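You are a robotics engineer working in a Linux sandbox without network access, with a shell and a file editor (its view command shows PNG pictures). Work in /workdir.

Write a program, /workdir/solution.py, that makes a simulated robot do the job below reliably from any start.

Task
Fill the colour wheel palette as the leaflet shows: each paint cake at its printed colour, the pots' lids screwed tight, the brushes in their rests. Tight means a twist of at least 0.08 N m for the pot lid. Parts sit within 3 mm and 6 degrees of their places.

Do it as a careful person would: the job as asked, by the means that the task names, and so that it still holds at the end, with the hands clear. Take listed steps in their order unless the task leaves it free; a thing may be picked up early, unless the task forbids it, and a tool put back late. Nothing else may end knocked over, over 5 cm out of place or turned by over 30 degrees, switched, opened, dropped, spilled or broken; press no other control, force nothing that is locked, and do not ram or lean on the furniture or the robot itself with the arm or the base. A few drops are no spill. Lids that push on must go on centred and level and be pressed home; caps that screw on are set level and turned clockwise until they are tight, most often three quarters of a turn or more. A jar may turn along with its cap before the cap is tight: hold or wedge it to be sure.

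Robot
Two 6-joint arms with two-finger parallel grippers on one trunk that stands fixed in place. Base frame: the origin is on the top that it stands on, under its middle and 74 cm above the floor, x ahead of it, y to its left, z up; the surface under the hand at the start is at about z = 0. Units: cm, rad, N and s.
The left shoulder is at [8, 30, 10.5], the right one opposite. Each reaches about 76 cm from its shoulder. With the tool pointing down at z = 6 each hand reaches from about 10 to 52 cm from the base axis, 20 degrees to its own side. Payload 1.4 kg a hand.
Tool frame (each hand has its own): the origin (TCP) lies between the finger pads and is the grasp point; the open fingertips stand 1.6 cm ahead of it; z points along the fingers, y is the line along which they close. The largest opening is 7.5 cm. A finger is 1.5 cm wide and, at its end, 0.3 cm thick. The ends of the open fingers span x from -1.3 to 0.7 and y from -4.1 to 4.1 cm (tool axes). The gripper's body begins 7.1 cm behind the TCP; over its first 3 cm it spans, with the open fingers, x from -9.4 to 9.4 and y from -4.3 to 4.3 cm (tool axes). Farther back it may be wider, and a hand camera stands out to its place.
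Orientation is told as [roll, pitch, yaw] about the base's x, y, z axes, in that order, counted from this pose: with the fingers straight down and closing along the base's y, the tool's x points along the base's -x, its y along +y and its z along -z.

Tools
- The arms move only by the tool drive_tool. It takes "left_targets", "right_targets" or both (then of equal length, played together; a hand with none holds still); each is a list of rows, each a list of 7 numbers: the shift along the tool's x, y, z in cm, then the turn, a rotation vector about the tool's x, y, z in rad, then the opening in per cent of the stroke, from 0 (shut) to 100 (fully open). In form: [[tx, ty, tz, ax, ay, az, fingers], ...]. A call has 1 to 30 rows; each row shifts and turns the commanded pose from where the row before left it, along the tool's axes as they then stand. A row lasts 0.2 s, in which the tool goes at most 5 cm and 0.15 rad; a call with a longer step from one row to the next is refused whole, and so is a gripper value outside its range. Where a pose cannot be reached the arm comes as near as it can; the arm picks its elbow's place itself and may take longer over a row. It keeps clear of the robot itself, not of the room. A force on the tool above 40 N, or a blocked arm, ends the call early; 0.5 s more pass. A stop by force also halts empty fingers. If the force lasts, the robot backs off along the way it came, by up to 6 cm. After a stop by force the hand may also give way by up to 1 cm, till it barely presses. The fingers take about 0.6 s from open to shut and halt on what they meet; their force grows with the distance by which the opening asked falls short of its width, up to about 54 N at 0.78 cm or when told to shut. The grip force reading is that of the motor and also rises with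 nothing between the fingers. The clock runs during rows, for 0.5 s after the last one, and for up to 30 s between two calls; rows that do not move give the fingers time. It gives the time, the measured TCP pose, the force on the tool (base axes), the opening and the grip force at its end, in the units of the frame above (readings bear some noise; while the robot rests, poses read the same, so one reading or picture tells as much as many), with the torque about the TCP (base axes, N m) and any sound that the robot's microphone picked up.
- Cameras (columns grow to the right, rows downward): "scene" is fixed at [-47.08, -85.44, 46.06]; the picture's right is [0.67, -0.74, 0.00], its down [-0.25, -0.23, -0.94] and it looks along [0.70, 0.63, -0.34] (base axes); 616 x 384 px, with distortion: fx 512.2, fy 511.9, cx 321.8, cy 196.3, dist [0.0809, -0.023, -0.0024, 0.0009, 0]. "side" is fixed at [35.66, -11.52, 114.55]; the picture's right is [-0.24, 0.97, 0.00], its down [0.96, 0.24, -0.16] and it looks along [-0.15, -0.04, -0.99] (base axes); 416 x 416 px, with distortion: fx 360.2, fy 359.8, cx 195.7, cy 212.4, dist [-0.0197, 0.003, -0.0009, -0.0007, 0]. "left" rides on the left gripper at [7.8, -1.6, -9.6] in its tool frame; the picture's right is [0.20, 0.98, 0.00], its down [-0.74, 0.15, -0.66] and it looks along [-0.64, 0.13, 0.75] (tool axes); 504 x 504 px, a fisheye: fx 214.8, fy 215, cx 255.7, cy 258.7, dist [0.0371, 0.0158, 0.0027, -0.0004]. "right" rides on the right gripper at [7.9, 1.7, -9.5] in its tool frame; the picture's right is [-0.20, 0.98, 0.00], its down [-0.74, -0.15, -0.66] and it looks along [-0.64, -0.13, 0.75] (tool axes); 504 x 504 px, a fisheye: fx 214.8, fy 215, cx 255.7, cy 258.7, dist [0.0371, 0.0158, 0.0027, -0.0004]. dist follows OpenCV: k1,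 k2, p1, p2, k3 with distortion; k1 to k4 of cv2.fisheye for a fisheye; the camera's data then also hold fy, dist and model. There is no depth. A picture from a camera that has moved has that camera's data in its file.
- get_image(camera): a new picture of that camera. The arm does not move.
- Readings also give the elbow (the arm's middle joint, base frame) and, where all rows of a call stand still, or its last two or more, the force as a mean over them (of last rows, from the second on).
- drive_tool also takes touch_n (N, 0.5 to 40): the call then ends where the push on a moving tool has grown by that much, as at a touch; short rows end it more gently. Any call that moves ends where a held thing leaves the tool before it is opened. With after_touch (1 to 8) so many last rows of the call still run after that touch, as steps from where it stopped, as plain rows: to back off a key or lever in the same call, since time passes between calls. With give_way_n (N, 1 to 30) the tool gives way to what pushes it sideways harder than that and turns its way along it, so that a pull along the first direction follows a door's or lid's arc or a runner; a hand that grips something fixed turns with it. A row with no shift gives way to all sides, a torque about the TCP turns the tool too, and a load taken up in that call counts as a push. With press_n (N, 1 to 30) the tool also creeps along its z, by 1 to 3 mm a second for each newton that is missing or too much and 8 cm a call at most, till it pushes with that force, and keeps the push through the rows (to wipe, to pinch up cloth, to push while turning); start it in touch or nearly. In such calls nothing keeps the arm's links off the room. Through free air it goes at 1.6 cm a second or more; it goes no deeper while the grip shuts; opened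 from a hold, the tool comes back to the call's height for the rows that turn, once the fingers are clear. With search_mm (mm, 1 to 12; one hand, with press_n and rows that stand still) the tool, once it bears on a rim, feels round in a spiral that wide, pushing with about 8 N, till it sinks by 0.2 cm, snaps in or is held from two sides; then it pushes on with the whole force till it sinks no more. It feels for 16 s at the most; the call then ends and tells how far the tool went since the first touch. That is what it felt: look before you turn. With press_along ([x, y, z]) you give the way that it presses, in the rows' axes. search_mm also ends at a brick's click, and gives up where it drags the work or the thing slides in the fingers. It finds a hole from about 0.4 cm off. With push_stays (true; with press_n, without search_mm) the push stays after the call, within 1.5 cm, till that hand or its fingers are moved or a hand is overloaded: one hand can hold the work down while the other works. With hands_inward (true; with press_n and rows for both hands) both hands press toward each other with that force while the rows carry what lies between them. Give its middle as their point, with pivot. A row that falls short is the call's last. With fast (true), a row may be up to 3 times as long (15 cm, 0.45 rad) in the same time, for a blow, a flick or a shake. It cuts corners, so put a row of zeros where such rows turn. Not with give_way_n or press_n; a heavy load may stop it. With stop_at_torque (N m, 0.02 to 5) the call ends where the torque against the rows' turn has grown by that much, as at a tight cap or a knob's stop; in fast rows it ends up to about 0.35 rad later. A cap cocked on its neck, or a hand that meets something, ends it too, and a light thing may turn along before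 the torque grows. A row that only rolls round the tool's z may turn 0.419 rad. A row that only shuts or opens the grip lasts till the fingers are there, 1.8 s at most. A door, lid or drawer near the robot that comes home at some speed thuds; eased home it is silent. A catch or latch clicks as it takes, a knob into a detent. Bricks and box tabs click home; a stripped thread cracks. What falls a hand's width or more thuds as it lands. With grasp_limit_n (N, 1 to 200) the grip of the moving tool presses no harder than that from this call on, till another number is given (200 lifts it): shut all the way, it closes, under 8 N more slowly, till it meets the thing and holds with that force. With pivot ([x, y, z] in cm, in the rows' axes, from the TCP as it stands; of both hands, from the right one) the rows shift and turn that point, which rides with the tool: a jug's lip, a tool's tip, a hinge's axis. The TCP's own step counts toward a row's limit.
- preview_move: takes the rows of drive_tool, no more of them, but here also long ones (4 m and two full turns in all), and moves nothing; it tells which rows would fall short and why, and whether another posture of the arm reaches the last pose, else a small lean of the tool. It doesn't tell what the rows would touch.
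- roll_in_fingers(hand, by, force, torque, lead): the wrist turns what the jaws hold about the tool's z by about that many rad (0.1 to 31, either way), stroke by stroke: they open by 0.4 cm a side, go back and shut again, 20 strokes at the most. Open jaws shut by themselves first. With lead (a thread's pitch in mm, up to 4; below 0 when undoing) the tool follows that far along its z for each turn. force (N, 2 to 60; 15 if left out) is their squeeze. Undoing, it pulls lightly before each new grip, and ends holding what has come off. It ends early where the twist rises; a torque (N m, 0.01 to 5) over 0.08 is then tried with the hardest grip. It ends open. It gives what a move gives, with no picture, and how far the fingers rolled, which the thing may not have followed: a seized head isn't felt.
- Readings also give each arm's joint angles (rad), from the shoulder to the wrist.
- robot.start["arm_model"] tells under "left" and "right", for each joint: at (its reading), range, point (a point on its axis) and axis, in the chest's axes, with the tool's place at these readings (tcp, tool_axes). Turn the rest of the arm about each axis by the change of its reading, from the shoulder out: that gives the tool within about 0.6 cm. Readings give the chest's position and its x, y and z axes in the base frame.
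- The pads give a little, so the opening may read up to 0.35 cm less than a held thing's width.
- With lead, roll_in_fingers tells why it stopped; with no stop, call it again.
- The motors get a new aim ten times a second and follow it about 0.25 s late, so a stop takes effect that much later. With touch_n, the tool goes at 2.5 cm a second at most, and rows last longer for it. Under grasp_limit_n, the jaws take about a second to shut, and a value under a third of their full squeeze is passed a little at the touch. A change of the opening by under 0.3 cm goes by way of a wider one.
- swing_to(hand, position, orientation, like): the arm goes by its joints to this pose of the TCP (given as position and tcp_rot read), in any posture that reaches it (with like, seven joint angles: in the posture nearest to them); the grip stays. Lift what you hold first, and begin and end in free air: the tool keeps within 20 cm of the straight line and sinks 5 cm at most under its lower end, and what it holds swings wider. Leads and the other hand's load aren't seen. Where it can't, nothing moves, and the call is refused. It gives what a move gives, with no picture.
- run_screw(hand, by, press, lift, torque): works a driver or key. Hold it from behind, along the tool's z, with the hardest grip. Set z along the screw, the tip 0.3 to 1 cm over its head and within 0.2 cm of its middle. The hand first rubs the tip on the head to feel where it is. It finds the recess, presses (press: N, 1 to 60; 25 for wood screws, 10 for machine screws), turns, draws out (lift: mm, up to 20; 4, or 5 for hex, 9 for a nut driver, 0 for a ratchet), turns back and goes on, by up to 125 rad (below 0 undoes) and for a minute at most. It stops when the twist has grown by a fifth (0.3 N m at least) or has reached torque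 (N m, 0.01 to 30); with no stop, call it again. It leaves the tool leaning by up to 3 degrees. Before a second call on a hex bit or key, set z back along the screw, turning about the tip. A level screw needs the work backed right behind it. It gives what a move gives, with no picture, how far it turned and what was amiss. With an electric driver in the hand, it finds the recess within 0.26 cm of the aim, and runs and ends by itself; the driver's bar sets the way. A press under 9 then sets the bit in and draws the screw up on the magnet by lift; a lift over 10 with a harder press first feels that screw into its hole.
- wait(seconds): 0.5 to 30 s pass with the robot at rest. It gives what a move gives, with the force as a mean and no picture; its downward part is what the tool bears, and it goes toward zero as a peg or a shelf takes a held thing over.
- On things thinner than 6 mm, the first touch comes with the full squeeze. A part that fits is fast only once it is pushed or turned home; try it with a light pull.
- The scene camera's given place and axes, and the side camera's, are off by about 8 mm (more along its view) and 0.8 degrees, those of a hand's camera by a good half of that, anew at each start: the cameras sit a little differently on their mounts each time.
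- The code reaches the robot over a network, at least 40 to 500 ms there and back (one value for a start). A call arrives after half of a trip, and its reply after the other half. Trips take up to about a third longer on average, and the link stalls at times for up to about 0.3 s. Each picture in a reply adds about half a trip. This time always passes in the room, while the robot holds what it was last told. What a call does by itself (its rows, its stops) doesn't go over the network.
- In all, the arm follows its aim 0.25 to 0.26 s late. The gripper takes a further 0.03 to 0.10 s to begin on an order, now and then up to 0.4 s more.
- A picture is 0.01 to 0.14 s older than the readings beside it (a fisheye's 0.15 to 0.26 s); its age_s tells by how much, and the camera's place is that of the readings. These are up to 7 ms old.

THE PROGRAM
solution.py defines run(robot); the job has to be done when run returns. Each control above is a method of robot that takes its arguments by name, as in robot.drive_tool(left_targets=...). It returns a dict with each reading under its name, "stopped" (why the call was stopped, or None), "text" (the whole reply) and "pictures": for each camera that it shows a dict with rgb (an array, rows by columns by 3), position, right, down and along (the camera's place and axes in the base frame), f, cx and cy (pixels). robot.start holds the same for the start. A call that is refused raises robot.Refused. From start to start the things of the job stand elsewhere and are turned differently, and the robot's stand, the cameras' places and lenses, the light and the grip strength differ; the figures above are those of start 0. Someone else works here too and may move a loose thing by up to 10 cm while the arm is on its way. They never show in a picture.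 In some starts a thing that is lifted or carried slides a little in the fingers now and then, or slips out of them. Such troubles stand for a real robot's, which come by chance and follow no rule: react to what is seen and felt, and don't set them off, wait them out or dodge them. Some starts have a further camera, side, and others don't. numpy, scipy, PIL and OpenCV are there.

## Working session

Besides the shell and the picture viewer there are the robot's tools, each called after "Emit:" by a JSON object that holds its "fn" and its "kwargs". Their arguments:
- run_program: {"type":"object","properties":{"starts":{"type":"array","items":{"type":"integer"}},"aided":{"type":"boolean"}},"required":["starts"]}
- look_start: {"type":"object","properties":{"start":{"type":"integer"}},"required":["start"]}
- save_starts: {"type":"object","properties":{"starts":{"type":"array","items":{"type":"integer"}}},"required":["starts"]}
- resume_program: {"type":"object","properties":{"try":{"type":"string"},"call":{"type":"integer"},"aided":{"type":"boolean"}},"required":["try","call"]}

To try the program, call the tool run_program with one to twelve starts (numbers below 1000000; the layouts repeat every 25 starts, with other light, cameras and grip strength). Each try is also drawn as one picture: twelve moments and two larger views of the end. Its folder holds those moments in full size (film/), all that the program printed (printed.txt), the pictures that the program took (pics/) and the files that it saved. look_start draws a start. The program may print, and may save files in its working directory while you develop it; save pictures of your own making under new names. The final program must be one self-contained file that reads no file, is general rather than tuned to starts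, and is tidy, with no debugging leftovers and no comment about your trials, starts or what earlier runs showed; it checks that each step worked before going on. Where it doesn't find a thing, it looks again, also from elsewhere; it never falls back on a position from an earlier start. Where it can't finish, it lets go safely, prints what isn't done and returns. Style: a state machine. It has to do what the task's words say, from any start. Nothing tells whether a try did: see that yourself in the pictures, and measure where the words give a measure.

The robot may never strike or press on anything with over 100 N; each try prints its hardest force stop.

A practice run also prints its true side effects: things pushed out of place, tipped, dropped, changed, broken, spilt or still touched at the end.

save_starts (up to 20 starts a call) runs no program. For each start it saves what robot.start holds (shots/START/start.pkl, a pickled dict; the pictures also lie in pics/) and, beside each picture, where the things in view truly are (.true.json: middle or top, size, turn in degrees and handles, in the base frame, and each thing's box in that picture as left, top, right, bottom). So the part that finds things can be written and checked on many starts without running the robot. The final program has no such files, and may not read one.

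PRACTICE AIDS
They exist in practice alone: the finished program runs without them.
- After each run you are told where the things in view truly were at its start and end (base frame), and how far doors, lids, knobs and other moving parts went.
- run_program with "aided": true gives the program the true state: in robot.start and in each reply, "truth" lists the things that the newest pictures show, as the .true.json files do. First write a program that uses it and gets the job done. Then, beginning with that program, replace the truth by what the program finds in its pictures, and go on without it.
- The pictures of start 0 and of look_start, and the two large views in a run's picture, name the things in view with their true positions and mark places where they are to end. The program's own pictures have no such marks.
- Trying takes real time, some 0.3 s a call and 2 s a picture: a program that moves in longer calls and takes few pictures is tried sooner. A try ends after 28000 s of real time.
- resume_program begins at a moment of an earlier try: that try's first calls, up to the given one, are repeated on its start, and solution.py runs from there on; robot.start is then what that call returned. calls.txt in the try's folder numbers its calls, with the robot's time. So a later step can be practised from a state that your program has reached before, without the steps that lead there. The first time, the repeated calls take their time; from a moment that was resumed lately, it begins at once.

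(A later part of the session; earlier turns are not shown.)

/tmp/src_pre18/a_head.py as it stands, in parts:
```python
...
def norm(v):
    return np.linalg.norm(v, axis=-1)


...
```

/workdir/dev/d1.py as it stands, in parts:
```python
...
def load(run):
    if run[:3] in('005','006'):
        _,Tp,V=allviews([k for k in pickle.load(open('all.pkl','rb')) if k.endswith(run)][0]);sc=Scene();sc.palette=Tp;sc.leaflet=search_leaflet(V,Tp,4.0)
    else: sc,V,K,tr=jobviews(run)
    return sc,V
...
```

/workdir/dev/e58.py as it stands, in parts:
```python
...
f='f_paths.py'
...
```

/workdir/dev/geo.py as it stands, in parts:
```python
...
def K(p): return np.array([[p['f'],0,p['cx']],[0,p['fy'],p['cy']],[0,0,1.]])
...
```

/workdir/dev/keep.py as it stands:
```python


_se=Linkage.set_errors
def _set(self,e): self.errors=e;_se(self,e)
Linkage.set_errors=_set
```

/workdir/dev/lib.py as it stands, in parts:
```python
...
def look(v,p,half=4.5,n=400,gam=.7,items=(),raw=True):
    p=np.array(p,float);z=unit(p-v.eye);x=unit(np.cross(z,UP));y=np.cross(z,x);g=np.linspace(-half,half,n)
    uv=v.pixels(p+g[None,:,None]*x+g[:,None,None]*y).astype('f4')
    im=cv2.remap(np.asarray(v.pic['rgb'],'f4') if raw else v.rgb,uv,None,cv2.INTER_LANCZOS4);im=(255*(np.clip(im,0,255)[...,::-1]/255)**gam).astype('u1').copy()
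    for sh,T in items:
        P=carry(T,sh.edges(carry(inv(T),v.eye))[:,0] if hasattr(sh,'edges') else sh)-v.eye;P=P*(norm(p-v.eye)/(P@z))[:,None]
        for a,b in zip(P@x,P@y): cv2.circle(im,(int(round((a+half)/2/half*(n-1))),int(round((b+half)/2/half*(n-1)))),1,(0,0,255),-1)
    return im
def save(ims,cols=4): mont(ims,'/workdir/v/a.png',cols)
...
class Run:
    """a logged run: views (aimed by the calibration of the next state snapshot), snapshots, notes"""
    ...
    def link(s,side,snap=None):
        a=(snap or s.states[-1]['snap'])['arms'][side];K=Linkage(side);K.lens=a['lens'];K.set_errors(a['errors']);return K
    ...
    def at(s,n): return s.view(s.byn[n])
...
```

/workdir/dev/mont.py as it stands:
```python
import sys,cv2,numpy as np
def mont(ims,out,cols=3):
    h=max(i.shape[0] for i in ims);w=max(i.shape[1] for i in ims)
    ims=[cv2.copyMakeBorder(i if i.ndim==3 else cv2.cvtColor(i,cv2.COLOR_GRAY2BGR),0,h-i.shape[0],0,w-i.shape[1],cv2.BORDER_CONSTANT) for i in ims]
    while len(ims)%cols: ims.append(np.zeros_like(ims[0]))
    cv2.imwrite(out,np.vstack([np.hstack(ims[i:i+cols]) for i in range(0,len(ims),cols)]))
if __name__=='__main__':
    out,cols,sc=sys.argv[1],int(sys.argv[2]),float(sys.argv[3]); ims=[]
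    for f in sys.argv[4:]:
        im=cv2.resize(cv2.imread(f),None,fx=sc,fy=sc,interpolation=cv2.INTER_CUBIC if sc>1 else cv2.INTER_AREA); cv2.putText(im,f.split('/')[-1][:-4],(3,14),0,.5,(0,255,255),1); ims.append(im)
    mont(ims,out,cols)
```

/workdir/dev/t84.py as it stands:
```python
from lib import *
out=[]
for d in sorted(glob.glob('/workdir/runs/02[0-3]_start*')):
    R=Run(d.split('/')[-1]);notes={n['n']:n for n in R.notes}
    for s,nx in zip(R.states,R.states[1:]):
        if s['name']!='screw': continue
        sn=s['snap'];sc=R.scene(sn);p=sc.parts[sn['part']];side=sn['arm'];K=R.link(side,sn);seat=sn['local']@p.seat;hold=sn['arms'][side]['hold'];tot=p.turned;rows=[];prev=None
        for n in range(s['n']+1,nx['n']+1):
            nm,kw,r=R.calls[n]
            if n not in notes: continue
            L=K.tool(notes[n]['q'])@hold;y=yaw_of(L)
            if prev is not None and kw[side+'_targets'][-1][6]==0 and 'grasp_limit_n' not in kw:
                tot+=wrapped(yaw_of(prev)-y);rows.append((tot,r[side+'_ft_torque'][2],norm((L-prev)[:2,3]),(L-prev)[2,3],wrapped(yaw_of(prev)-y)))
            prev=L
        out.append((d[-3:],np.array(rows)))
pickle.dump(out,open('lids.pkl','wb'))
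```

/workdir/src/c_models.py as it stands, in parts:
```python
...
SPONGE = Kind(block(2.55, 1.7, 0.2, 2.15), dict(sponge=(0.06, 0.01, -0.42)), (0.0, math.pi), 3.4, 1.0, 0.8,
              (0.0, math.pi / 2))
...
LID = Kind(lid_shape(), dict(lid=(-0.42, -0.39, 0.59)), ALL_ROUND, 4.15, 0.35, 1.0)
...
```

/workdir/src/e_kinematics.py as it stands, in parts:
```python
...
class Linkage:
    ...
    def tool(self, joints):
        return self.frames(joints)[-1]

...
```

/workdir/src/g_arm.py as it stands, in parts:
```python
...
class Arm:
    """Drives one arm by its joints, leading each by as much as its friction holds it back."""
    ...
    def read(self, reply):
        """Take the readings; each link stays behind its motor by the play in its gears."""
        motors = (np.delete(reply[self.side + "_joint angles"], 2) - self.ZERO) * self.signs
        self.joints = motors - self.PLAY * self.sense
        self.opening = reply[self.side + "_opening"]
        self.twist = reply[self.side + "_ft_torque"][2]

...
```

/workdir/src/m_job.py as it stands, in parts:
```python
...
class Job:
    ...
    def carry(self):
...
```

Emit:
{"fn": "run_program", "kwargs": {"starts": [311,300,302,309,336,329], "aided": true}}

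```text
start 311: the program ran to its end; ended at 516 s after 273 calls; force stops 1, the hardest at 40 N; side effects: none; picture: runs/023_start311/film.png
truly, at the start (base frame, cm): colour wheel palette middle [37.3, -9.8, 1.3], turned -45.0 degrees; yellow paint cake middle [20.1, 7.9, 0.9], turned -33.0 degrees; orange paint cake middle [18.6, 1.3, 0.9], turned 125.0 degrees; red paint cake middle [28.2, -28.3, 0.9], turned -64.0 degrees; pink paint cake middle [12.4, 20.7, 0.9], turned -19.0 degrees; purple paint cake middle [-0.2, 11.5, 0.9], turned 13.0 degrees; blue paint cake middle [9.5, -10.2, 0.9], turned -37.0 degrees; teal paint cake middle [55.0, -38.6, 0.9], turned -144.0 degrees; green paint cake middle [36.1, -53.1, 0.9], turned -102.0 degrees; white paint cake middle [26.1, 16.6, 0.9], turned -131.0 degrees; black paint cake middle [28.7, 30.7, 0.9], turned -133.0 degrees; brown paint cake middle [13.7, 11.9, 0.9], turned 176.0 degrees; grey paint cake middle [13.8, -15.0, 0.9], turned -39.0 degrees; mixing dish middle [-1.6, -14.5, 1.0], turned 124.0 degrees; water pot middle [49.0, -31.9, 2.5], turned -57.0 degrees; water pot middle [61.6, -34.8, 2.5], turned -23.0 degrees
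truly, at the end (base frame, cm): colour wheel palette middle [37.3, -9.8, 1.3], turned -45.0 degrees; yellow paint cake middle [20.1, 7.9, 0.9], turned -33.0 degrees; orange paint cake middle [18.6, 1.3, 0.9], turned 125.0 degrees; red paint cake middle [28.2, -28.3, 0.9], turned -64.0 degrees; pink paint cake middle [12.4, 20.7, 0.9], turned -19.0 degrees; purple paint cake middle [-0.2, 11.5, 0.9], turned 13.0 degrees; blue paint cake middle [9.5, -10.2, 0.9], turned -37.0 degrees; teal paint cake middle [55.0, -38.5, 0.9], turned -145.0 degrees; green paint cake middle [36.1, -53.1, 0.9], turned -102.0 degrees; white paint cake middle [26.1, 16.6, 0.9], turned -131.0 degrees; black paint cake middle [28.7, 30.7, 0.9], turned -133.0 degrees; brown paint cake middle [13.7, 11.9, 0.9], turned 176.0 degrees; grey paint cake middle [13.8, -15.0, 0.9], turned -39.0 degrees; mixing dish middle [-1.6, -14.5, 1.0], turned 124.0 degrees; water pot middle [52.7, -11.1, 3.7], turned -47.0 degrees; water pot middle [47.1, -16.6, 3.7], turned 45.0 degrees
lid: no hand can take it to its place
lid: it is no longer where it was seen
lid: it is no longer where it was seen
lid: the right arm fell short: stopped in row 6 (right hand): the force on the tool passed its limit at 40 N (the readings are from after the stop); the commanded pose is now the measured one
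lid: no hand can take it to its place
lid: it is no longer where it was seen
lid: no hand can take it to its place
not done: pink, red, orange, yellow, green, teal, blue, purple, grey, brown, black, white, dish, sponge, brush, brush, lid
real 680 cpu 76 calls 273 pics 51

start 300: the program ran to its end; ended at 379 s after 222 calls; force stops 0; side effects: none; picture: runs/023_start300/film.png
truly, at the start (base frame, cm): colour wheel palette middle [31.7, -18.6, 1.3], turned -88.0 degrees; yellow paint cake middle [44.3, 13.0, 0.9], turned 129.0 degrees; orange paint cake middle [29.4, 6.1, 0.9], turned -100.0 degrees; red paint cake middle [13.3, -38.4, 0.9], turned -7.0 degrees; pink paint cake middle [24.4, 23.9, 0.9], turned 141.0 degrees; purple paint cake middle [15.5, 21.6, 0.9], turned -1.0 degrees; blue paint cake middle [14.9, 11.1, 0.9], turned 111.0 degrees; teal paint cake middle [22.0, -45.0, 0.9], turned 97.0 degrees; green paint cake middle [13.3, -49.4, 0.9], turned 43.0 degrees; white paint cake middle [37.2, 2.8, 0.9], turned -62.0 degrees; black paint cake middle [37.4, 10.0, 0.9], turned 84.0 degrees; brown paint cake middle [23.0, 15.2, 0.9], turned -107.0 degrees; grey paint cake middle [10.5, -4.7, 0.9], turned -102.0 degrees; mixing dish middle [47.2, 4.7, 1.0], turned -122.0 degrees; water pot middle [31.4, -44.6, 2.5], turned -94.0 degrees; water pot middle [34.0, -51.2, 2.5], turned -87.0 degrees
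truly, at the end (base frame, cm): colour wheel palette middle [31.7, -18.6, 1.3], turned -88.0 degrees; yellow paint cake middle [44.3, 13.0, 0.9], turned 129.0 degrees; orange paint cake middle [29.4, 6.1, 0.9], turned -100.0 degrees; red paint cake middle [13.3, -38.4, 0.9], turned -7.0 degrees; pink paint cake middle [24.4, 23.9, 0.9], turned 141.0 degrees; purple paint cake middle [15.5, 21.6, 0.9], turned -1.0 degrees; blue paint cake middle [14.9, 11.1, 0.9], turned 111.0 degrees; teal paint cake middle [22.0, -45.0, 0.9], turned 97.0 degrees; green paint cake middle [13.3, -49.4, 0.9], turned 43.0 degrees; white paint cake middle [37.2, 2.8, 0.9], turned -62.0 degrees; black paint cake middle [37.4, 10.0, 0.9], turned 84.0 degrees; brown paint cake middle [23.0, 15.2, 0.9], turned -107.0 degrees; grey paint cake middle [10.5, -4.7, 0.9], turned -102.0 degrees; mixing dish middle [47.2, 4.7, 1.0], turned -122.0 degrees; water pot middle [34.2, -30.3, 3.7], turned -89.0 degrees; water pot middle [42.0, -30.1, 3.7], turned 90.0 degrees
not done: pink, red, orange, yellow, green, teal, blue, purple, grey, brown, black, white, dish, sponge, brush, brush
real 536 cpu 38 calls 222 pics 35

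start 302: the program ran to its end; ended at 429 s after 212 calls; force stops 0; side effects: none; picture: runs/023_start302/film.png
truly, at the start (base frame, cm): colour wheel palette middle [34.4, -18.4, 1.3], turned -43.0 degrees; yellow paint cake middle [19.6, 10.8, 0.9], turned -26.0 degrees; orange paint cake middle [15.9, -4.0, 0.9], turned -48.0 degrees; red paint cake middle [43.6, -42.9, 0.9], turned 143.0 degrees; pink paint cake middle [2.5, 16.5, 0.9], turned -139.0 degrees; purple paint cake middle [-10.8, 1.7, 0.9], turned 10.0 degrees; blue paint cake middle [6.9, -7.0, 0.9], turned 42.0 degrees; teal paint cake middle [39.0, -48.5, 0.9], turned -141.0 degrees; green paint cake middle [49.8, -59.4, 0.9], turned -120.0 degrees; white paint cake middle [19.8, 1.5, 0.9], turned -49.0 degrees; black paint cake middle [10.1, 14.5, 0.9], turned 28.0 degrees; brown paint cake middle [8.8, 2.9, 0.9], turned -63.0 degrees; grey paint cake middle [10.4, -12.6, 0.9], turned 164.0 degrees; mixing dish middle [-2.7, -14.8, 1.0], turned 177.0 degrees; water pot middle [50.7, -37.1, 2.5], turned -10.0 degrees; water pot middle [53.1, -47.9, 2.5], turned -59.0 degrees
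truly, at the end (base frame, cm): colour wheel palette middle [34.4, -18.4, 1.3], turned -43.0 degrees; yellow paint cake middle [19.6, 10.8, 0.9], turned -26.0 degrees; orange paint cake middle [15.9, -4.0, 0.9], turned -48.0 degrees; red paint cake middle [43.6, -42.9, 0.9], turned 143.0 degrees; pink paint cake middle [2.5, 16.5, 0.9], turned -139.0 degrees; purple paint cake middle [-10.8, 1.7, 0.9], turned 10.0 degrees; blue paint cake middle [6.9, -7.0, 0.9], turned 42.0 degrees; teal paint cake middle [39.0, -48.5, 0.9], turned -141.0 degrees; green paint cake middle [49.8, -59.4, 0.9], turned -120.0 degrees; white paint cake middle [19.8, 1.5, 0.9], turned -49.0 degrees; black paint cake middle [10.1, 14.5, 0.9], turned 28.0 degrees; brown paint cake middle [8.8, 2.9, 0.9], turned -63.0 degrees; grey paint cake middle [10.4, -12.6, 0.9], turned 164.0 degrees; mixing dish middle [-2.7, -14.8, 1.0], turned 177.0 degrees; water pot middle [49.8, -19.0, 3.7], turned 46.0 degrees; water pot middle [44.6, -24.8, 3.7], turned 46.0 degrees
not done: pink, red, orange, yellow, green, teal, blue, purple, grey, brown, black, white, dish, sponge, brush, brush
real 574 cpu 36 calls 212 pics 33

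start 309: the program ran to its end; ended at 385 s after 214 calls; force stops 0; side effects: none; picture: runs/023_start309/film.png
truly, at the start (base frame, cm): colour wheel palette middle [30.5, -17.9, 1.3], turned -86.0 degrees; yellow paint cake middle [39.9, 10.4, 0.9], turned -74.0 degrees; orange paint cake middle [32.5, 5.7, 0.9], turned 170.0 degrees; red paint cake middle [24.8, -39.8, 0.9], turned -86.0 degrees; pink paint cake middle [37.8, 27.9, 0.9], turned -27.0 degrees; purple paint cake middle [23.2, 18.5, 0.9], turned -94.0 degrees; blue paint cake middle [14.3, 9.3, 0.9], turned 126.0 degrees; teal paint cake middle [15.3, -45.4, 0.9], turned -76.0 degrees; green paint cake middle [24.7, -56.5, 0.9], turned 46.0 degrees; white paint cake middle [39.0, 4.1, 0.9], turned 46.0 degrees; black paint cake middle [47.6, 8.7, 0.9], turned -27.0 degrees; brown paint cake middle [22.9, 11.5, 0.9], turned -72.0 degrees; grey paint cake middle [11.2, -0.3, 0.9], turned -72.0 degrees; mixing dish middle [59.0, 13.3, 1.0], turned 97.0 degrees; water pot middle [31.0, -42.8, 2.5], turned -171.0 degrees; water pot middle [22.8, -48.6, 2.5], turned -53.0 degrees
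truly, at the end (base frame, cm): colour wheel palette middle [30.5, -17.9, 1.3], turned -86.0 degrees; yellow paint cake middle [39.9, 10.4, 0.9], turned -74.0 degrees; orange paint cake middle [32.5, 5.7, 0.9], turned 170.0 degrees; red paint cake middle [24.8, -39.8, 0.9], turned -86.0 degrees; pink paint cake middle [37.8, 27.9, 0.9], turned -27.0 degrees; purple paint cake middle [23.2, 18.5, 0.9], turned -94.0 degrees; blue paint cake middle [14.3, 9.3, 0.9], turned 126.0 degrees; teal paint cake middle [15.3, -45.4, 0.9], turned -76.0 degrees; green paint cake middle [24.7, -56.5, 0.9], turned 46.0 degrees; white paint cake middle [39.0, 4.1, 0.9], turned 46.0 degrees; black paint cake middle [47.6, 8.7, 0.9], turned -27.0 degrees; brown paint cake middle [22.9, 11.5, 0.9], turned -72.0 degrees; grey paint cake middle [11.2, -0.3, 0.9], turned -72.0 degrees; mixing dish middle [59.0, 13.3, 1.0], turned 97.0 degrees; water pot middle [41.3, -28.9, 3.7], turned -87.0 degrees; water pot middle [33.6, -29.5, 3.7], turned 4.0 degrees
pot: it is no longer where it was seen
not done: pink, red, orange, yellow, green, teal, blue, purple, grey, brown, black, white, dish, sponge, brush, brush
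real 515 cpu 39 calls 214 pics 33

start 336: the program ran to its end; ended at 610 s after 382 calls; force stops 0; side effects: none; picture: runs/023_start336/film.png
truly, at the start (base frame, cm): colour wheel palette middle [37.3, -9.8, 1.3], turned -45.0 degrees; yellow paint cake middle [20.1, 7.9, 0.9], turned -33.0 degrees; orange paint cake middle [18.6, 1.3, 0.9], turned 125.0 degrees; red paint cake middle [28.2, -28.3, 0.9], turned -64.0 degrees; pink paint cake middle [12.4, 20.7, 0.9], turned -19.0 degrees; purple paint cake middle [-0.2, 11.5, 0.9], turned 13.0 degrees; blue paint cake middle [9.5, -10.2, 0.9], turned -37.0 degrees; teal paint cake middle [55.0, -38.6, 0.9], turned -144.0 degrees; green paint cake middle [36.1, -53.1, 0.9], turned -102.0 degrees; white paint cake middle [26.1, 16.6, 0.9], turned -131.0 degrees; black paint cake middle [28.7, 30.7, 0.9], turned -133.0 degrees; brown paint cake middle [13.7, 11.9, 0.9], turned 176.0 degrees; grey paint cake middle [13.8, -15.0, 0.9], turned -39.0 degrees; mixing dish middle [-1.6, -14.5, 1.0], turned 124.0 degrees; water pot middle [49.0, -31.9, 2.5], turned -57.0 degrees; water pot middle [61.6, -34.8, 2.5], turned -23.0 degrees
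truly, at the end (base frame, cm): colour wheel palette middle [37.3, -9.8, 1.3], turned -45.0 degrees; yellow paint cake middle [20.1, 7.9, 0.9], turned -33.0 degrees; orange paint cake middle [18.6, 1.3, 0.9], turned 125.0 degrees; red paint cake middle [28.2, -28.3, 0.9], turned -64.0 degrees; pink paint cake middle [12.4, 20.7, 0.9], turned -19.0 degrees; purple paint cake middle [-0.2, 11.5, 0.9], turned 13.0 degrees; blue paint cake middle [9.5, -10.2, 0.9], turned -37.0 degrees; teal paint cake middle [55.0, -38.6, 0.9], turned -144.0 degrees; green paint cake middle [36.1, -53.1, 0.9], turned -102.0 degrees; white paint cake middle [26.1, 16.6, 0.9], turned -131.0 degrees; black paint cake middle [28.7, 30.7, 0.9], turned -133.0 degrees; brown paint cake middle [13.7, 11.9, 0.9], turned 176.0 degrees; grey paint cake middle [13.8, -15.0, 0.9], turned -39.0 degrees; mixing dish middle [-1.6, -14.5, 1.0], turned 124.0 degrees; water pot middle [52.7, -11.1, 3.7], turned -47.0 degrees; water pot middle [47.1, -16.6, 3.7], turned 44.0 degrees
lid: it is no longer where it was seen
lid: it is no longer where it was seen
lid: it is out of reach
not done: pink, red, orange, yellow, green, teal, blue, purple, grey, brown, black, white, dish, sponge, brush, brush
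real 917 cpu 69 calls 382 pics 70

start 329: the program ran to its end; ended at 430 s after 216 calls; force stops 0; side effects: none; picture: runs/023_start329/film.png
truly, at the start (base frame, cm): colour wheel palette middle [34.0, -18.0, 1.3], turned -90.0 degrees; yellow paint cake middle [37.8, 12.3, 0.9], turned -67.0 degrees; orange paint cake middle [28.0, 2.6, 0.9], turned 165.0 degrees; red paint cake middle [21.2, -42.8, 0.9], turned 100.0 degrees; pink paint cake middle [26.0, 28.2, 0.9], turned -146.0 degrees; purple paint cake middle [23.2, 21.5, 0.9], turned -72.0 degrees; blue paint cake middle [23.2, 9.6, 0.9], turned -100.0 degrees; teal paint cake middle [25.1, -51.9, 0.9], turned 64.0 degrees; green paint cake middle [25.8, -62.8, 0.9], turned 157.0 degrees; white paint cake middle [39.2, 4.4, 0.9], turned -9.0 degrees; black paint cake middle [48.0, 22.9, 0.9], turned 43.0 degrees; brown paint cake middle [30.7, 13.1, 0.9], turned 69.0 degrees; grey paint cake middle [10.8, 3.0, 0.9], turned -165.0 degrees; mixing dish middle [14.0, 18.7, 1.0], turned 146.0 degrees; water pot middle [29.7, -42.8, 2.5], turned -93.0 degrees; water pot middle [35.3, -51.1, 2.5], turned -97.0 degrees
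truly, at the end (base frame, cm): colour wheel palette middle [34.0, -18.0, 1.3], turned -90.0 degrees; yellow paint cake middle [37.8, 12.3, 0.9], turned -67.0 degrees; orange paint cake middle [28.0, 2.6, 0.9], turned 165.0 degrees; red paint cake middle [21.2, -42.8, 0.9], turned 100.0 degrees; pink paint cake middle [26.0, 28.2, 0.9], turned -146.0 degrees; purple paint cake middle [23.2, 21.5, 0.9], turned -72.0 degrees; blue paint cake middle [23.2, 9.6, 0.9], turned -100.0 degrees; teal paint cake middle [25.1, -51.9, 0.9], turned 64.0 degrees; green paint cake middle [25.8, -62.8, 0.9], turned 157.0 degrees; white paint cake middle [39.2, 4.4, 0.9], turned -9.0 degrees; black paint cake middle [48.0, 22.9, 0.9], turned 43.0 degrees; brown paint cake middle [30.7, 13.1, 0.9], turned 69.0 degrees; grey paint cake middle [10.8, 3.0, 0.9], turned -165.0 degrees; mixing dish middle [14.0, 18.7, 1.0], turned 146.0 degrees; water pot middle [44.0, -29.8, 3.7], turned -2.0 degrees; water pot middle [36.2, -29.8, 3.7], turned -91.0 degrees
not done: pink, red, orange, yellow, green, teal, blue, purple, grey, brown, black, white, dish, sponge, brush, brush
real 576 cpu 40 calls 216 pics 34
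```

```bash
cd /workdir/dev && sed -i "s/02\[0-3\]_start/023_start/" t84.py && python t84.py && python - <<'E'
import pickle,numpy as np
out=pickle.load(open('/workdir/dev/lids.pkl','rb'))
for k,r in out:
    if len(r): print(k,' '.join('%.1f:%.2f(%.1f)'%tuple(x[:3]) for x in r[-6:]))
E
for r in 023_start311 023_start336; do echo $r; n=$(grep -n "turned" ../runs/$r/trace.txt | head -1 | cut -d: -f1); tail -n +$n ../runs/$r/trace.txt | grep -v "choose_part\|  load\|  palette\|recover" | cut -c1-135 | head -42; done
```

```text
300 9.1:0.10(0.1) 9.2:0.18(0.1) 9.3:0.15(0.0) 9.4:0.23(0.0) 9.5:0.30(0.0) 9.6:0.37(0.2)
300 8.9:0.09(0.0) 9.1:0.09(0.1) 9.3:0.17(0.0) 9.3:0.16(0.1) 9.4:0.17(0.0) 9.5:0.63(0.0)
302 8.2:0.04(0.0) 8.8:0.07(0.0) 9.0:0.10(0.0) 9.2:0.18(0.0) 9.3:0.21(0.1) 9.4:0.47(0.1)
302 8.6:0.10(0.1) 8.7:0.05(0.1) 9.1:0.05(0.1) 9.3:0.16(0.1) 9.4:0.21(0.1) 9.4:0.53(0.0)
309 8.6:0.06(0.1) 8.7:0.06(0.1) 9.1:0.03(0.1) 9.3:0.13(0.0) 9.5:0.18(0.1) 9.5:0.40(0.0)
309 8.3:0.07(0.1) 8.9:0.08(0.0) 9.1:0.08(0.1) 9.3:0.18(0.0) 9.4:0.19(0.1) 9.5:0.33(0.0)
311 7.7:0.04(0.1) 8.3:0.06(0.0) 8.9:0.08(0.2) 9.1:0.14(0.0) 9.3:0.26(0.1) 9.4:0.55(0.0)
329 8.9:0.03(0.0) 9.0:0.04(0.1) 9.2:0.15(0.0) 9.3:0.17(0.1) 9.4:0.21(0.0) 9.5:0.52(0.0)
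329 8.3:0.04(0.1) 8.9:0.06(0.1) 9.1:0.07(0.0) 9.3:0.17(0.0) 9.4:0.23(0.1) 9.5:0.50(0.1)
336 8.8:0.17(0.1) 8.9:0.11(0.0) 9.1:0.17(0.1) 9.2:0.21(0.0) 9.3:0.27(0.1) 9.4:0.41(0.0)
336 8.7:0.14(0.1) 9.1:0.21(0.1) 9.2:0.14(0.1) 9.4:0.18(0.0) 9.5:0.22(0.0) 9.5:0.54(0.1)
023_start311
187 343    turned 9.6 0.55
187 343 release lid right
189 346 check lid right
190 346    verdict lid 0.77 0.58 1 None
190 346    drag lid right 5.9 [-6.652 -4.445  0.   ] [ 0.829 -0.025 -0.559] [ 76.584 -32.18    0.75 ]
190 346 reach lid right
193 353 drag lid right
195 357    settle [0.445 0.081 0.021] -> [-0.008 -0.115  0.122  0.022 -0.013  0.008] 1
198 365    plan lid right final False cost 8.5 pitch 45 [ 69.999 -36.732   0.75 ] 
198 365 reach lid right
201 370    !! Setback('no hand can take it to its place') 
202 374    plan lid right final False cost 9.5 pitch 45 [ 69.999 -36.732   0.75 ] 
202 374 reach lid right
205 377    !! Setback('it is no longer where it was seen') 
206 380    drag lid right 6.0 [-6.652 -4.445  0.   ] [ 0.891 -0.03  -0.454] [ 76.549 -32.465   0.75 ]
206 380 reach lid right
209 385 drag lid right
211 389    settle [ 0.299 -0.214 -0.13 ] -> [-0.042 -0.077 -0.042  0.007 -0.01   0.01 ] 1
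214 397    plan lid right final False cost 9.8 pitch 50 [ 69.771 -36.853   0.75 ] 
214 397 reach lid right
217 402    !! Setback('it is no longer where it was seen') 
218 405 search None right
221 411    drag lid right 6.5 [-2.91  -1.944  0.   ] [ 0.89  -0.036 -0.454] [ 75.927 -32.944   0.75 ]
221 411 reach lid right
224 418 drag lid right
225 420    settle [ 0.169 -0.235 -0.071] -> [ 0.169 -0.235 -0.071  0.01   0.004 -0.   ] 0
228 427    plan lid right final False cost 11.6 pitch 50 [ 73.031 -34.641   0.75 ] 
228 427 reach lid right
231 432    drag lid right 12.4 [-2.91  -1.944  0.   ] [ 0.89  -0.037 -0.454] [ 75.576 -32.965   0.75 ]
231 432 reach lid right
233 436    !! Setback('the right arm fell short: stopped in row 6 (right hand): the force on the tool passed its limit at 40 N (the rea
234 438    drag lid right 12.7 [-2.91  -1.944  0.   ] [ 0.7   -0.444 -0.559] [ 75.576 -32.965   0.75 ]
234 438 reach lid right
238 445 drag lid right
239 448    settle [ 0.009 -0.159  0.054] -> [ 0.009 -0.159  0.054  0.003  0.007 -0.003] 0
242 454    plan lid right final False cost 11.3 pitch 50 [ 72.565 -34.782   0.75 ] 
242 454 reach lid right
245 460    drag lid right 13.1 [-3.234 -1.339  0.   ] [ 0.828 -0.037 -0.559] [ 75.328 -33.214   0.75 ]
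245 460 reach lid right
248 467 drag lid right
249 469    settle [ 0.031  0.021 -0.075] -> [ 0.031  0.021 -0.075 -0.003 -0.003  0.006] 0
252 475    plan lid right final False cost 11.8 pitch 50 [ 72.213 -34.517   0.75 ] 
023_start336
243 369    turned 9.5 0.41
243 369 release lid right
245 371 check lid right
246 371    verdict lid 0.78 0.62 1 None
246 371    drag lid right 5.6 [-6.652 -4.445  0.   ] [ 0.891 -0.029 -0.454] [ 76.721 -32.561   0.75 ]
246 371 reach lid right
249 378 drag lid right
251 381    settle [ 0.472 -0.685  0.018] -> [-0.246  0.197  0.009 -0.009  0.001 -0.017] 1
254 388    plan lid right final False cost 8.5 pitch 45 [ 69.999 -36.917   0.75 ] 
254 388 reach lid right
257 393    !! Setback('it is no longer where it was seen') 
258 395 search None right
261 399    drag lid right 5.0 [-6.652 -4.445  0.   ] [ 0.828 -0.042 -0.559] [ 74.518 -33.709   0.75 ]
261 399 reach lid right
264 405 drag lid right
267 410    settle [ 0.218 -0.304 -0.089] -> [ 0.075 -0.148 -0.03   0.004  0.007  0.043] 2
270 418    plan lid right final False cost 8.2 pitch 45 [ 67.615 -38.018   0.75 ] 
270 418 reach lid right
273 422    !! Setback('it is no longer where it was seen') 
274 425 search None right
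277 428    drag lid right 4.7 [-2.91  -1.944  0.   ] [ 0.89  -0.049 -0.454] [ 74.22  -33.962   0.75 ]
277 428 reach lid right
280 434 drag lid right
282 438    settle [ 0.242 -0.614  0.146] -> [-0.095  0.066  0.036  0.017  0.02  -0.009] 1
285 444    plan lid right final False cost 9.5 pitch 45 [ 71.062 -35.632   0.75 ] 
285 444 reach lid right
288 449 grasp lid right
288 449    !! Setback('it is out of reach') 
289 451    plan lid right final False cost 11.8 pitch 50 [ 72.042 -34.818   0.75 ] 
289 451 reach lid right
292 454 grasp lid right
295 459    settle [ 0.321 -0.058  0.051] -> [ 0.253 -0.036  0.077 -0.003  0.008 -0.002] 1
297 462    opening 4.19 [-0.063  0.     0.201  0.     0.     0.   ]
297 462 carry lid right
300 470 set_down lid right
304 476    plan lid right final True cost 4.2 pitch 10 [ 34.018 -34.109   0.75 ] 
304 476 reach lid right
307 479 grasp lid right
310 484    settle [ 0.26  -0.063  0.053] -> [ 0.007 -0.02   0.188 -0.003 -0.012  0.004] 1
312 487    opening 4.19 [-0.082  0.     0.188  0.    -0.     0.   ]
312 487 carry lid right
314 492 align lid right
```

```bash
cd /workdir/dev && cat > t86.py <<'E'
from lib import *
for d in sorted(sum([glob.glob('/workdir/runs/%s_start*'%k) for k in sys.argv[1:]],[])):
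    if ' drag ' not in open(d+'/trace.txt').read(): continue
    R=Run(d.split('/')[-1]);notes={n['n']:n for n in R.notes};S=R.states
    for i,s in enumerate(S):
        if s['name']!='drag': continue
        sn=s['snap'];side=sn['arm'];K=R.link(side,sn);kind=globals()[sn['spot']['kind'][1]];m=carry(sn['spot']['place'],kind.middle);e=S[i+1]['n']
        if kind is SPONGE or sn['spot']['fallen']: continue
        nxt=next((t['snap']['spot'] for t in S[i+1:] if t['name'] in('drag','grasp') and t['snap']['spot']['kind']==sn['spot']['kind']),None)
        got=None if nxt is None else norm((nxt['place']-sn['spot']['place'])[:2,3])
        top=m[2]*2;o=[]
        for n in (e-3,e-2,e-1):
            T=K.tool(notes[n]['q'])@Arm.TIPS;r=R.calls[n][2];o.append('%s F%s'%(np.round(T[:3,3]-[*m[:2],top],1),np.round(r[side+'_wrist_force']).astype(int)))
        print(d[-12:-9]+d[-4:],s['n'],sn['spot']['kind'][1],m[:2].round(),'tilt %d'%np.degrees(np.arccos(-T[2,2])),'stroke %.1f got %s'%(norm(sn['move']['stroke']),got and round(got,1)),*o)
E
python t86.py 019 020 021 022 023 | sed 's/  */ /g' | cut -c1-170
```

```text
Traceback (most recent call last):
  File "/workdir/dev/t86.py", line 14, in <module>
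    print(d[-12:-9]+d[-4:],s['n'],sn['spot']['kind'][1],m[:2].round(),'tilt %d'%np.degrees(np.arccos(-T[2,2])),'stroke %.1f got %s'%(norm(sn['move']['stroke']),got and round(got,1)),*o)
                                                                                                                                          ~~~~~~~~~~^^^^^^^^^^
KeyError: 'stroke'
```

```bash
cd /workdir/dev && python - <<'E'
from lib import *
R=Run('023_start311');ims=[]
for n in (193,201,205,209,217,224,231,238):
    v=R.at(min(R.byn,key=lambda k:abs(k-n)));im=look(v,(75,-33.5,.7),8,380,items=[(LID.shape,v.snap['spot']['place'])]);cv2.putText(im,str(v.d['n']),(5,18),0,.6,(0,255,255),2);ims.append(im)
save(ims,4)
for n in (232,233): print(R.calls[n][2]['text'][:600])
E
```

```text
every row is in reach
time_s: 436.5
left_position: [22.4, 31.89, 13.94]
left_tcp_rot: [0.007, 0.01, 0.098]
left_wrist_force: [-0.1, -0.7, 0.0]
left_ft_torque: [-0.03, 0.0, -0.03]
left_opening: 7.5
left_gripper_force: 0.0
left_joint angles: [-0.105, -0.23, 0.0, 1.972, 1.41, 1.578, -0.007]
left_elbow: [2.01, 29.59, 36.21]
right_position: [71.92, -34.17, 2.98]
right_tcp_rot: [0.285, -0.82, -0.227]
right_wrist_force: [-1.3, 0.0, 0.4]
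right_ft_torque: [-0.03, -0.01, -0.08]
right_opening: 2.95
right_gripper_force: 0.2
right_joint angles: [-0.119, 1.154, 0.0, 0.625, 0.525, 1.365, 0.075]
right_elbow: [32.01, -33.11, 21.2]
```

View /workdir/v/a.png

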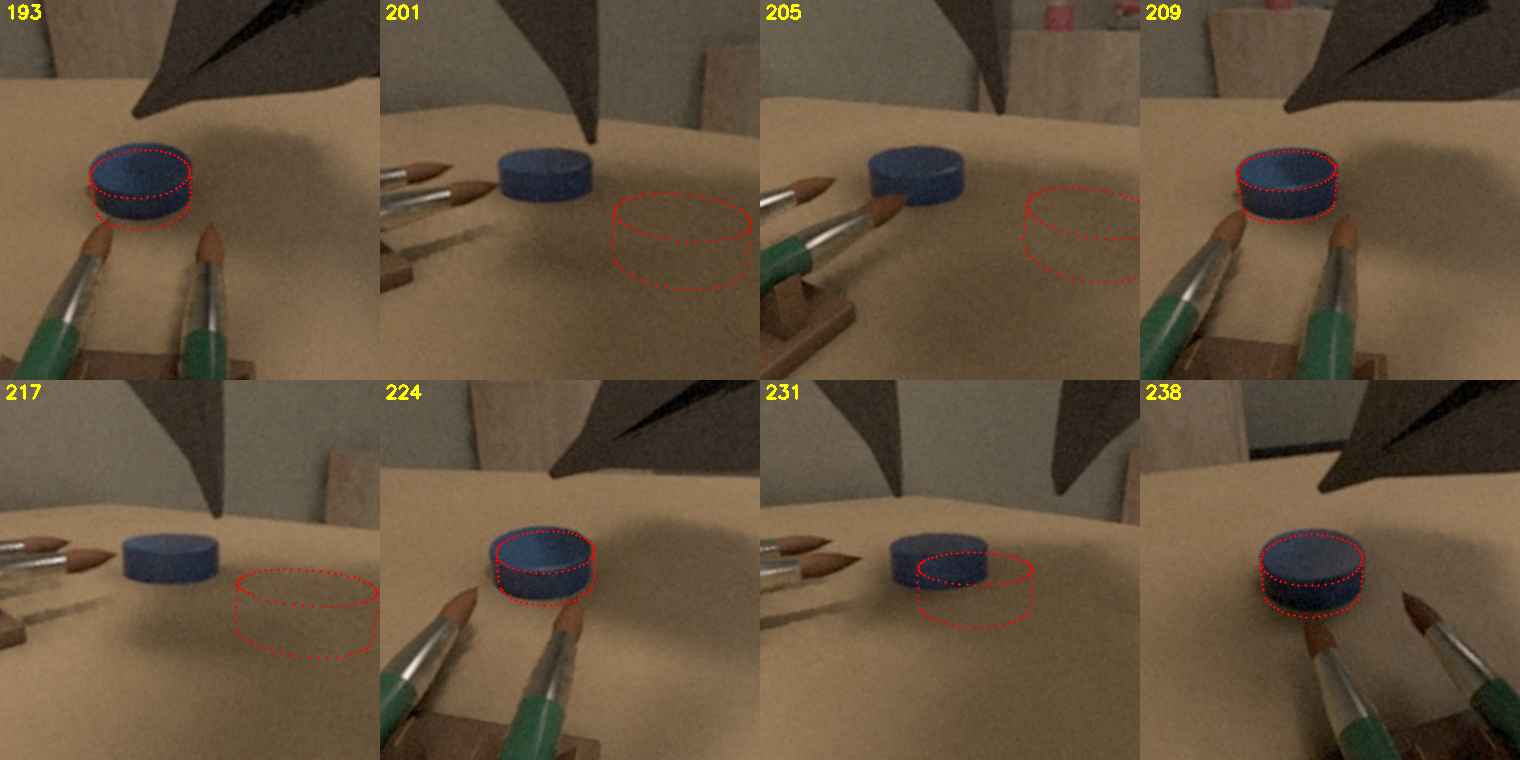

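```bash
cd /workdir/dev && sed -i "s/norm(sn\['move'\]\['stroke'\])/norm(sn['move'].get('stroke',sn['move']['shift']))/" t86.py && python t86.py 019 020 021 022 023 | sed 's/  */ /g' | cut -c1-170; grep -h "lid" ../runs/019_start161/trace.txt ../runs/020_start186/trace.txt | grep "plan\|  drag" | cut -c1-120
```

```text
019t161 626 LID [ 77. -32.] tilt 65 stroke 8.0 got 6.8 [-0.4 -0.5 1.5] F[ 2 -1 2] [-0. -0.7 0.7] F[0 0 4] [-6.3 -5. 0.8] F[ 6 0 -1]
019t165 81 CAKE [ 4. -42.] tilt 33 stroke 3.5 got 2.8 [ 0.1 -0.3 1.8] F[-1 0 0] [0.6 0.2 0.6] F[-2 0 8] [ 0.5 -2.8 0.6] F[0 4 2]
020t186 645 LID [ 77. -32.] tilt 64 stroke 6.5 got 5.1 [-0.5 -0.4 1.5] F[1 1 2] [-0.1 -0.4 0.7] F[ 0 -1 3] [-4.5 -5.1 0.7] F[ 7 -1 0]
021t315 82 CAKE [ 4. -42.] tilt 34 stroke 3.5 got 2.4 [ 0. -0.3 1.5] F[1 0 2] [0.7 0.5 0.6] F[ 0 -1 10] [ 0.8 -2.4 0.6] F[0 4 3]
022t311 867 LID [ 76. -33.] tilt 61 stroke 3.5 got 0.8 [-0.2 -0.2 1.6] F[-5 0 0] [ 0.1 -0.1 0.5] F[-1 0 4] [-2.3 -2.6 -0. ] F[ 6 -1 -1]
022t311 878 LID [ 75. -33.] tilt 63 stroke 3.5 got 0.6 [-0.3 -0.4 1.5] F[0 0 2] [ 0.1 -0.3 0.6] F[-2 0 2] [-2.5 -2.7 -0.4] F[ 5 0 -2]
022t311 926 LID [ 75. -34.] tilt 56 stroke 11.0 got 10.5 [-0.2 -0.3 1.7] F[-3 1 2] [ 0.2 -0.2 0.6] F[0 0 3] [-9.2 -6.3 -0.6] F[ 6 0 -2]
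022t311 984 LID [ 74. -34.] tilt 56 stroke 3.5 got 0.4 [-0.4 -0. 1.5] F[0 0 1] [0.2 0.1 0.7] F[0 1 4] [-3.1 -1.9 -0.6] F[ 7 0 -2]
022t311 997 LID [ 74. -35.] tilt 56 stroke 3.5 got 0.2 [-0.5 -0.1 1.5] F[ 1 -1 1] [ 0.2 -0. 0.6] F[1 0 4] [-3.1 -1.9 -0.7] F[ 7 0 -2]
022t340 82 CAKE [ 4. -42.] tilt 34 stroke 3.5 got 2.6 [-0. -0.3 1.7] F[-1 1 2] [0.5 0.2 0.5] F[-1 0 8] [ 0.7 -2.7 0.6] F[0 4 4]
023t311 193 LID [ 77. -32.] tilt 55 stroke 8.0 got 0.3 [-0.3 -0.3 1.4] F[-5 0 0] [ 0.2 -0.3 0.5] F[-2 0 3] [-6.9 -4.5 -0.7] F[ 7 0 -2]
023t311 209 LID [ 76. -32.] tilt 62 stroke 8.0 got 0.6 [-0.4 -0.3 1.5] F[0 0 1] [-0. -0.4 0.6] F[-1 0 4] [-7. -4.6 -0.8] F[ 6 0 -2]
023t311 224 LID [ 76. -33.] tilt 63 stroke 3.5 got 0.5 [-0.5 -0.2 1.4] F[1 0 2] [-0.1 -0.4 0.6] F[-2 0 4] [-3.2 -2. -0.6] F[ 6 0 -2]
023t311 238 LID [ 75. -33.] tilt 56 stroke 3.5 got 0.3 [-0.4 -0.3 1.5] F[1 0 2] [ 0.1 -0.4 0.5] F[1 0 4] [-3.1 -2.1 -0.6] F[ 7 1 -1]
023t311 248 LID [ 75. -33.] tilt 55 stroke 3.5 got 0.6 [-0.5 -0.2 1.6] F[-1 0 2] [ 0.1 -0.2 0.6] F[-1 0 3] [-3.7 -1.2 -0.8] F[ 7 1 -1]
023t311 258 LID [ 75. -33.] tilt 55 stroke 3.5 got None [-0.4 -0. 1.7] F[2 0 1] [ 0.1 -0.1 0.5] F[0 0 3] [-3.6 -1.1 -0.7] F[ 6 1 -2]
023t336 249 LID [ 77. -32.] tilt 62 stroke 8.0 got 2.6 [-0.2 -0.3 2.1] F[-6 1 -1] [ 0. -0.4 0.8] F[ 0 -1 2] [-7. -4.7 -0.4] F[ 6 -1 -2]
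023t336 264 LID [ 74. -34.] tilt 55 stroke 8.0 got 0.3 [-0.4 -0.2 1.5] F[-1 0 1] [ 0.1 -0.2 0.6] F[0 0 3] [-7.1 -4.5 -0.6] F[ 6 0 -1]
023t336 280 LID [ 74. -34.] tilt 63 stroke 3.5 got 2.2 [-0.2 -0.3 1.8] F[-5 1 0] [-0.1 -0.3 0.6] F[0 0 2] [-2.8 -1.9 0.8] F[ 6 -1 -1]
557 939    plan lid right final True cost 6.4 pitch 20 [ 57.873 -24.819   0.75 ] 
623 1064    drag lid right -2.5 [-6.652 -4.445  0.   ] [ 0.89  -0.032 -0.454] [ 77.057 -32.64    0.75 ]
630 1083    plan lid right final False cost 8.6 pitch 45 [ 70.027 -36.592   0.75 ] 
647 1115    plan lid right final True cost 4.1 pitch 10 [ 28.321 -34.227   0.75 ] 
568 793    plan lid right final True cost 6.4 pitch 20 [ 57.809 -24.777   0.75 ] 
642 924    drag lid right -3.6 [-4.596 -4.596  0.   ] [ 0.89  -0.032 -0.454] [ 76.61  -32.666   0.75 ]
649 941    plan lid right final False cost 10.4 pitch 50 [ 71.979 -36.911   0.75 ] 
666 969    plan lid right final True cost 4.2 pitch 10 [ 28.067 -34.022   0.75 ] 
```

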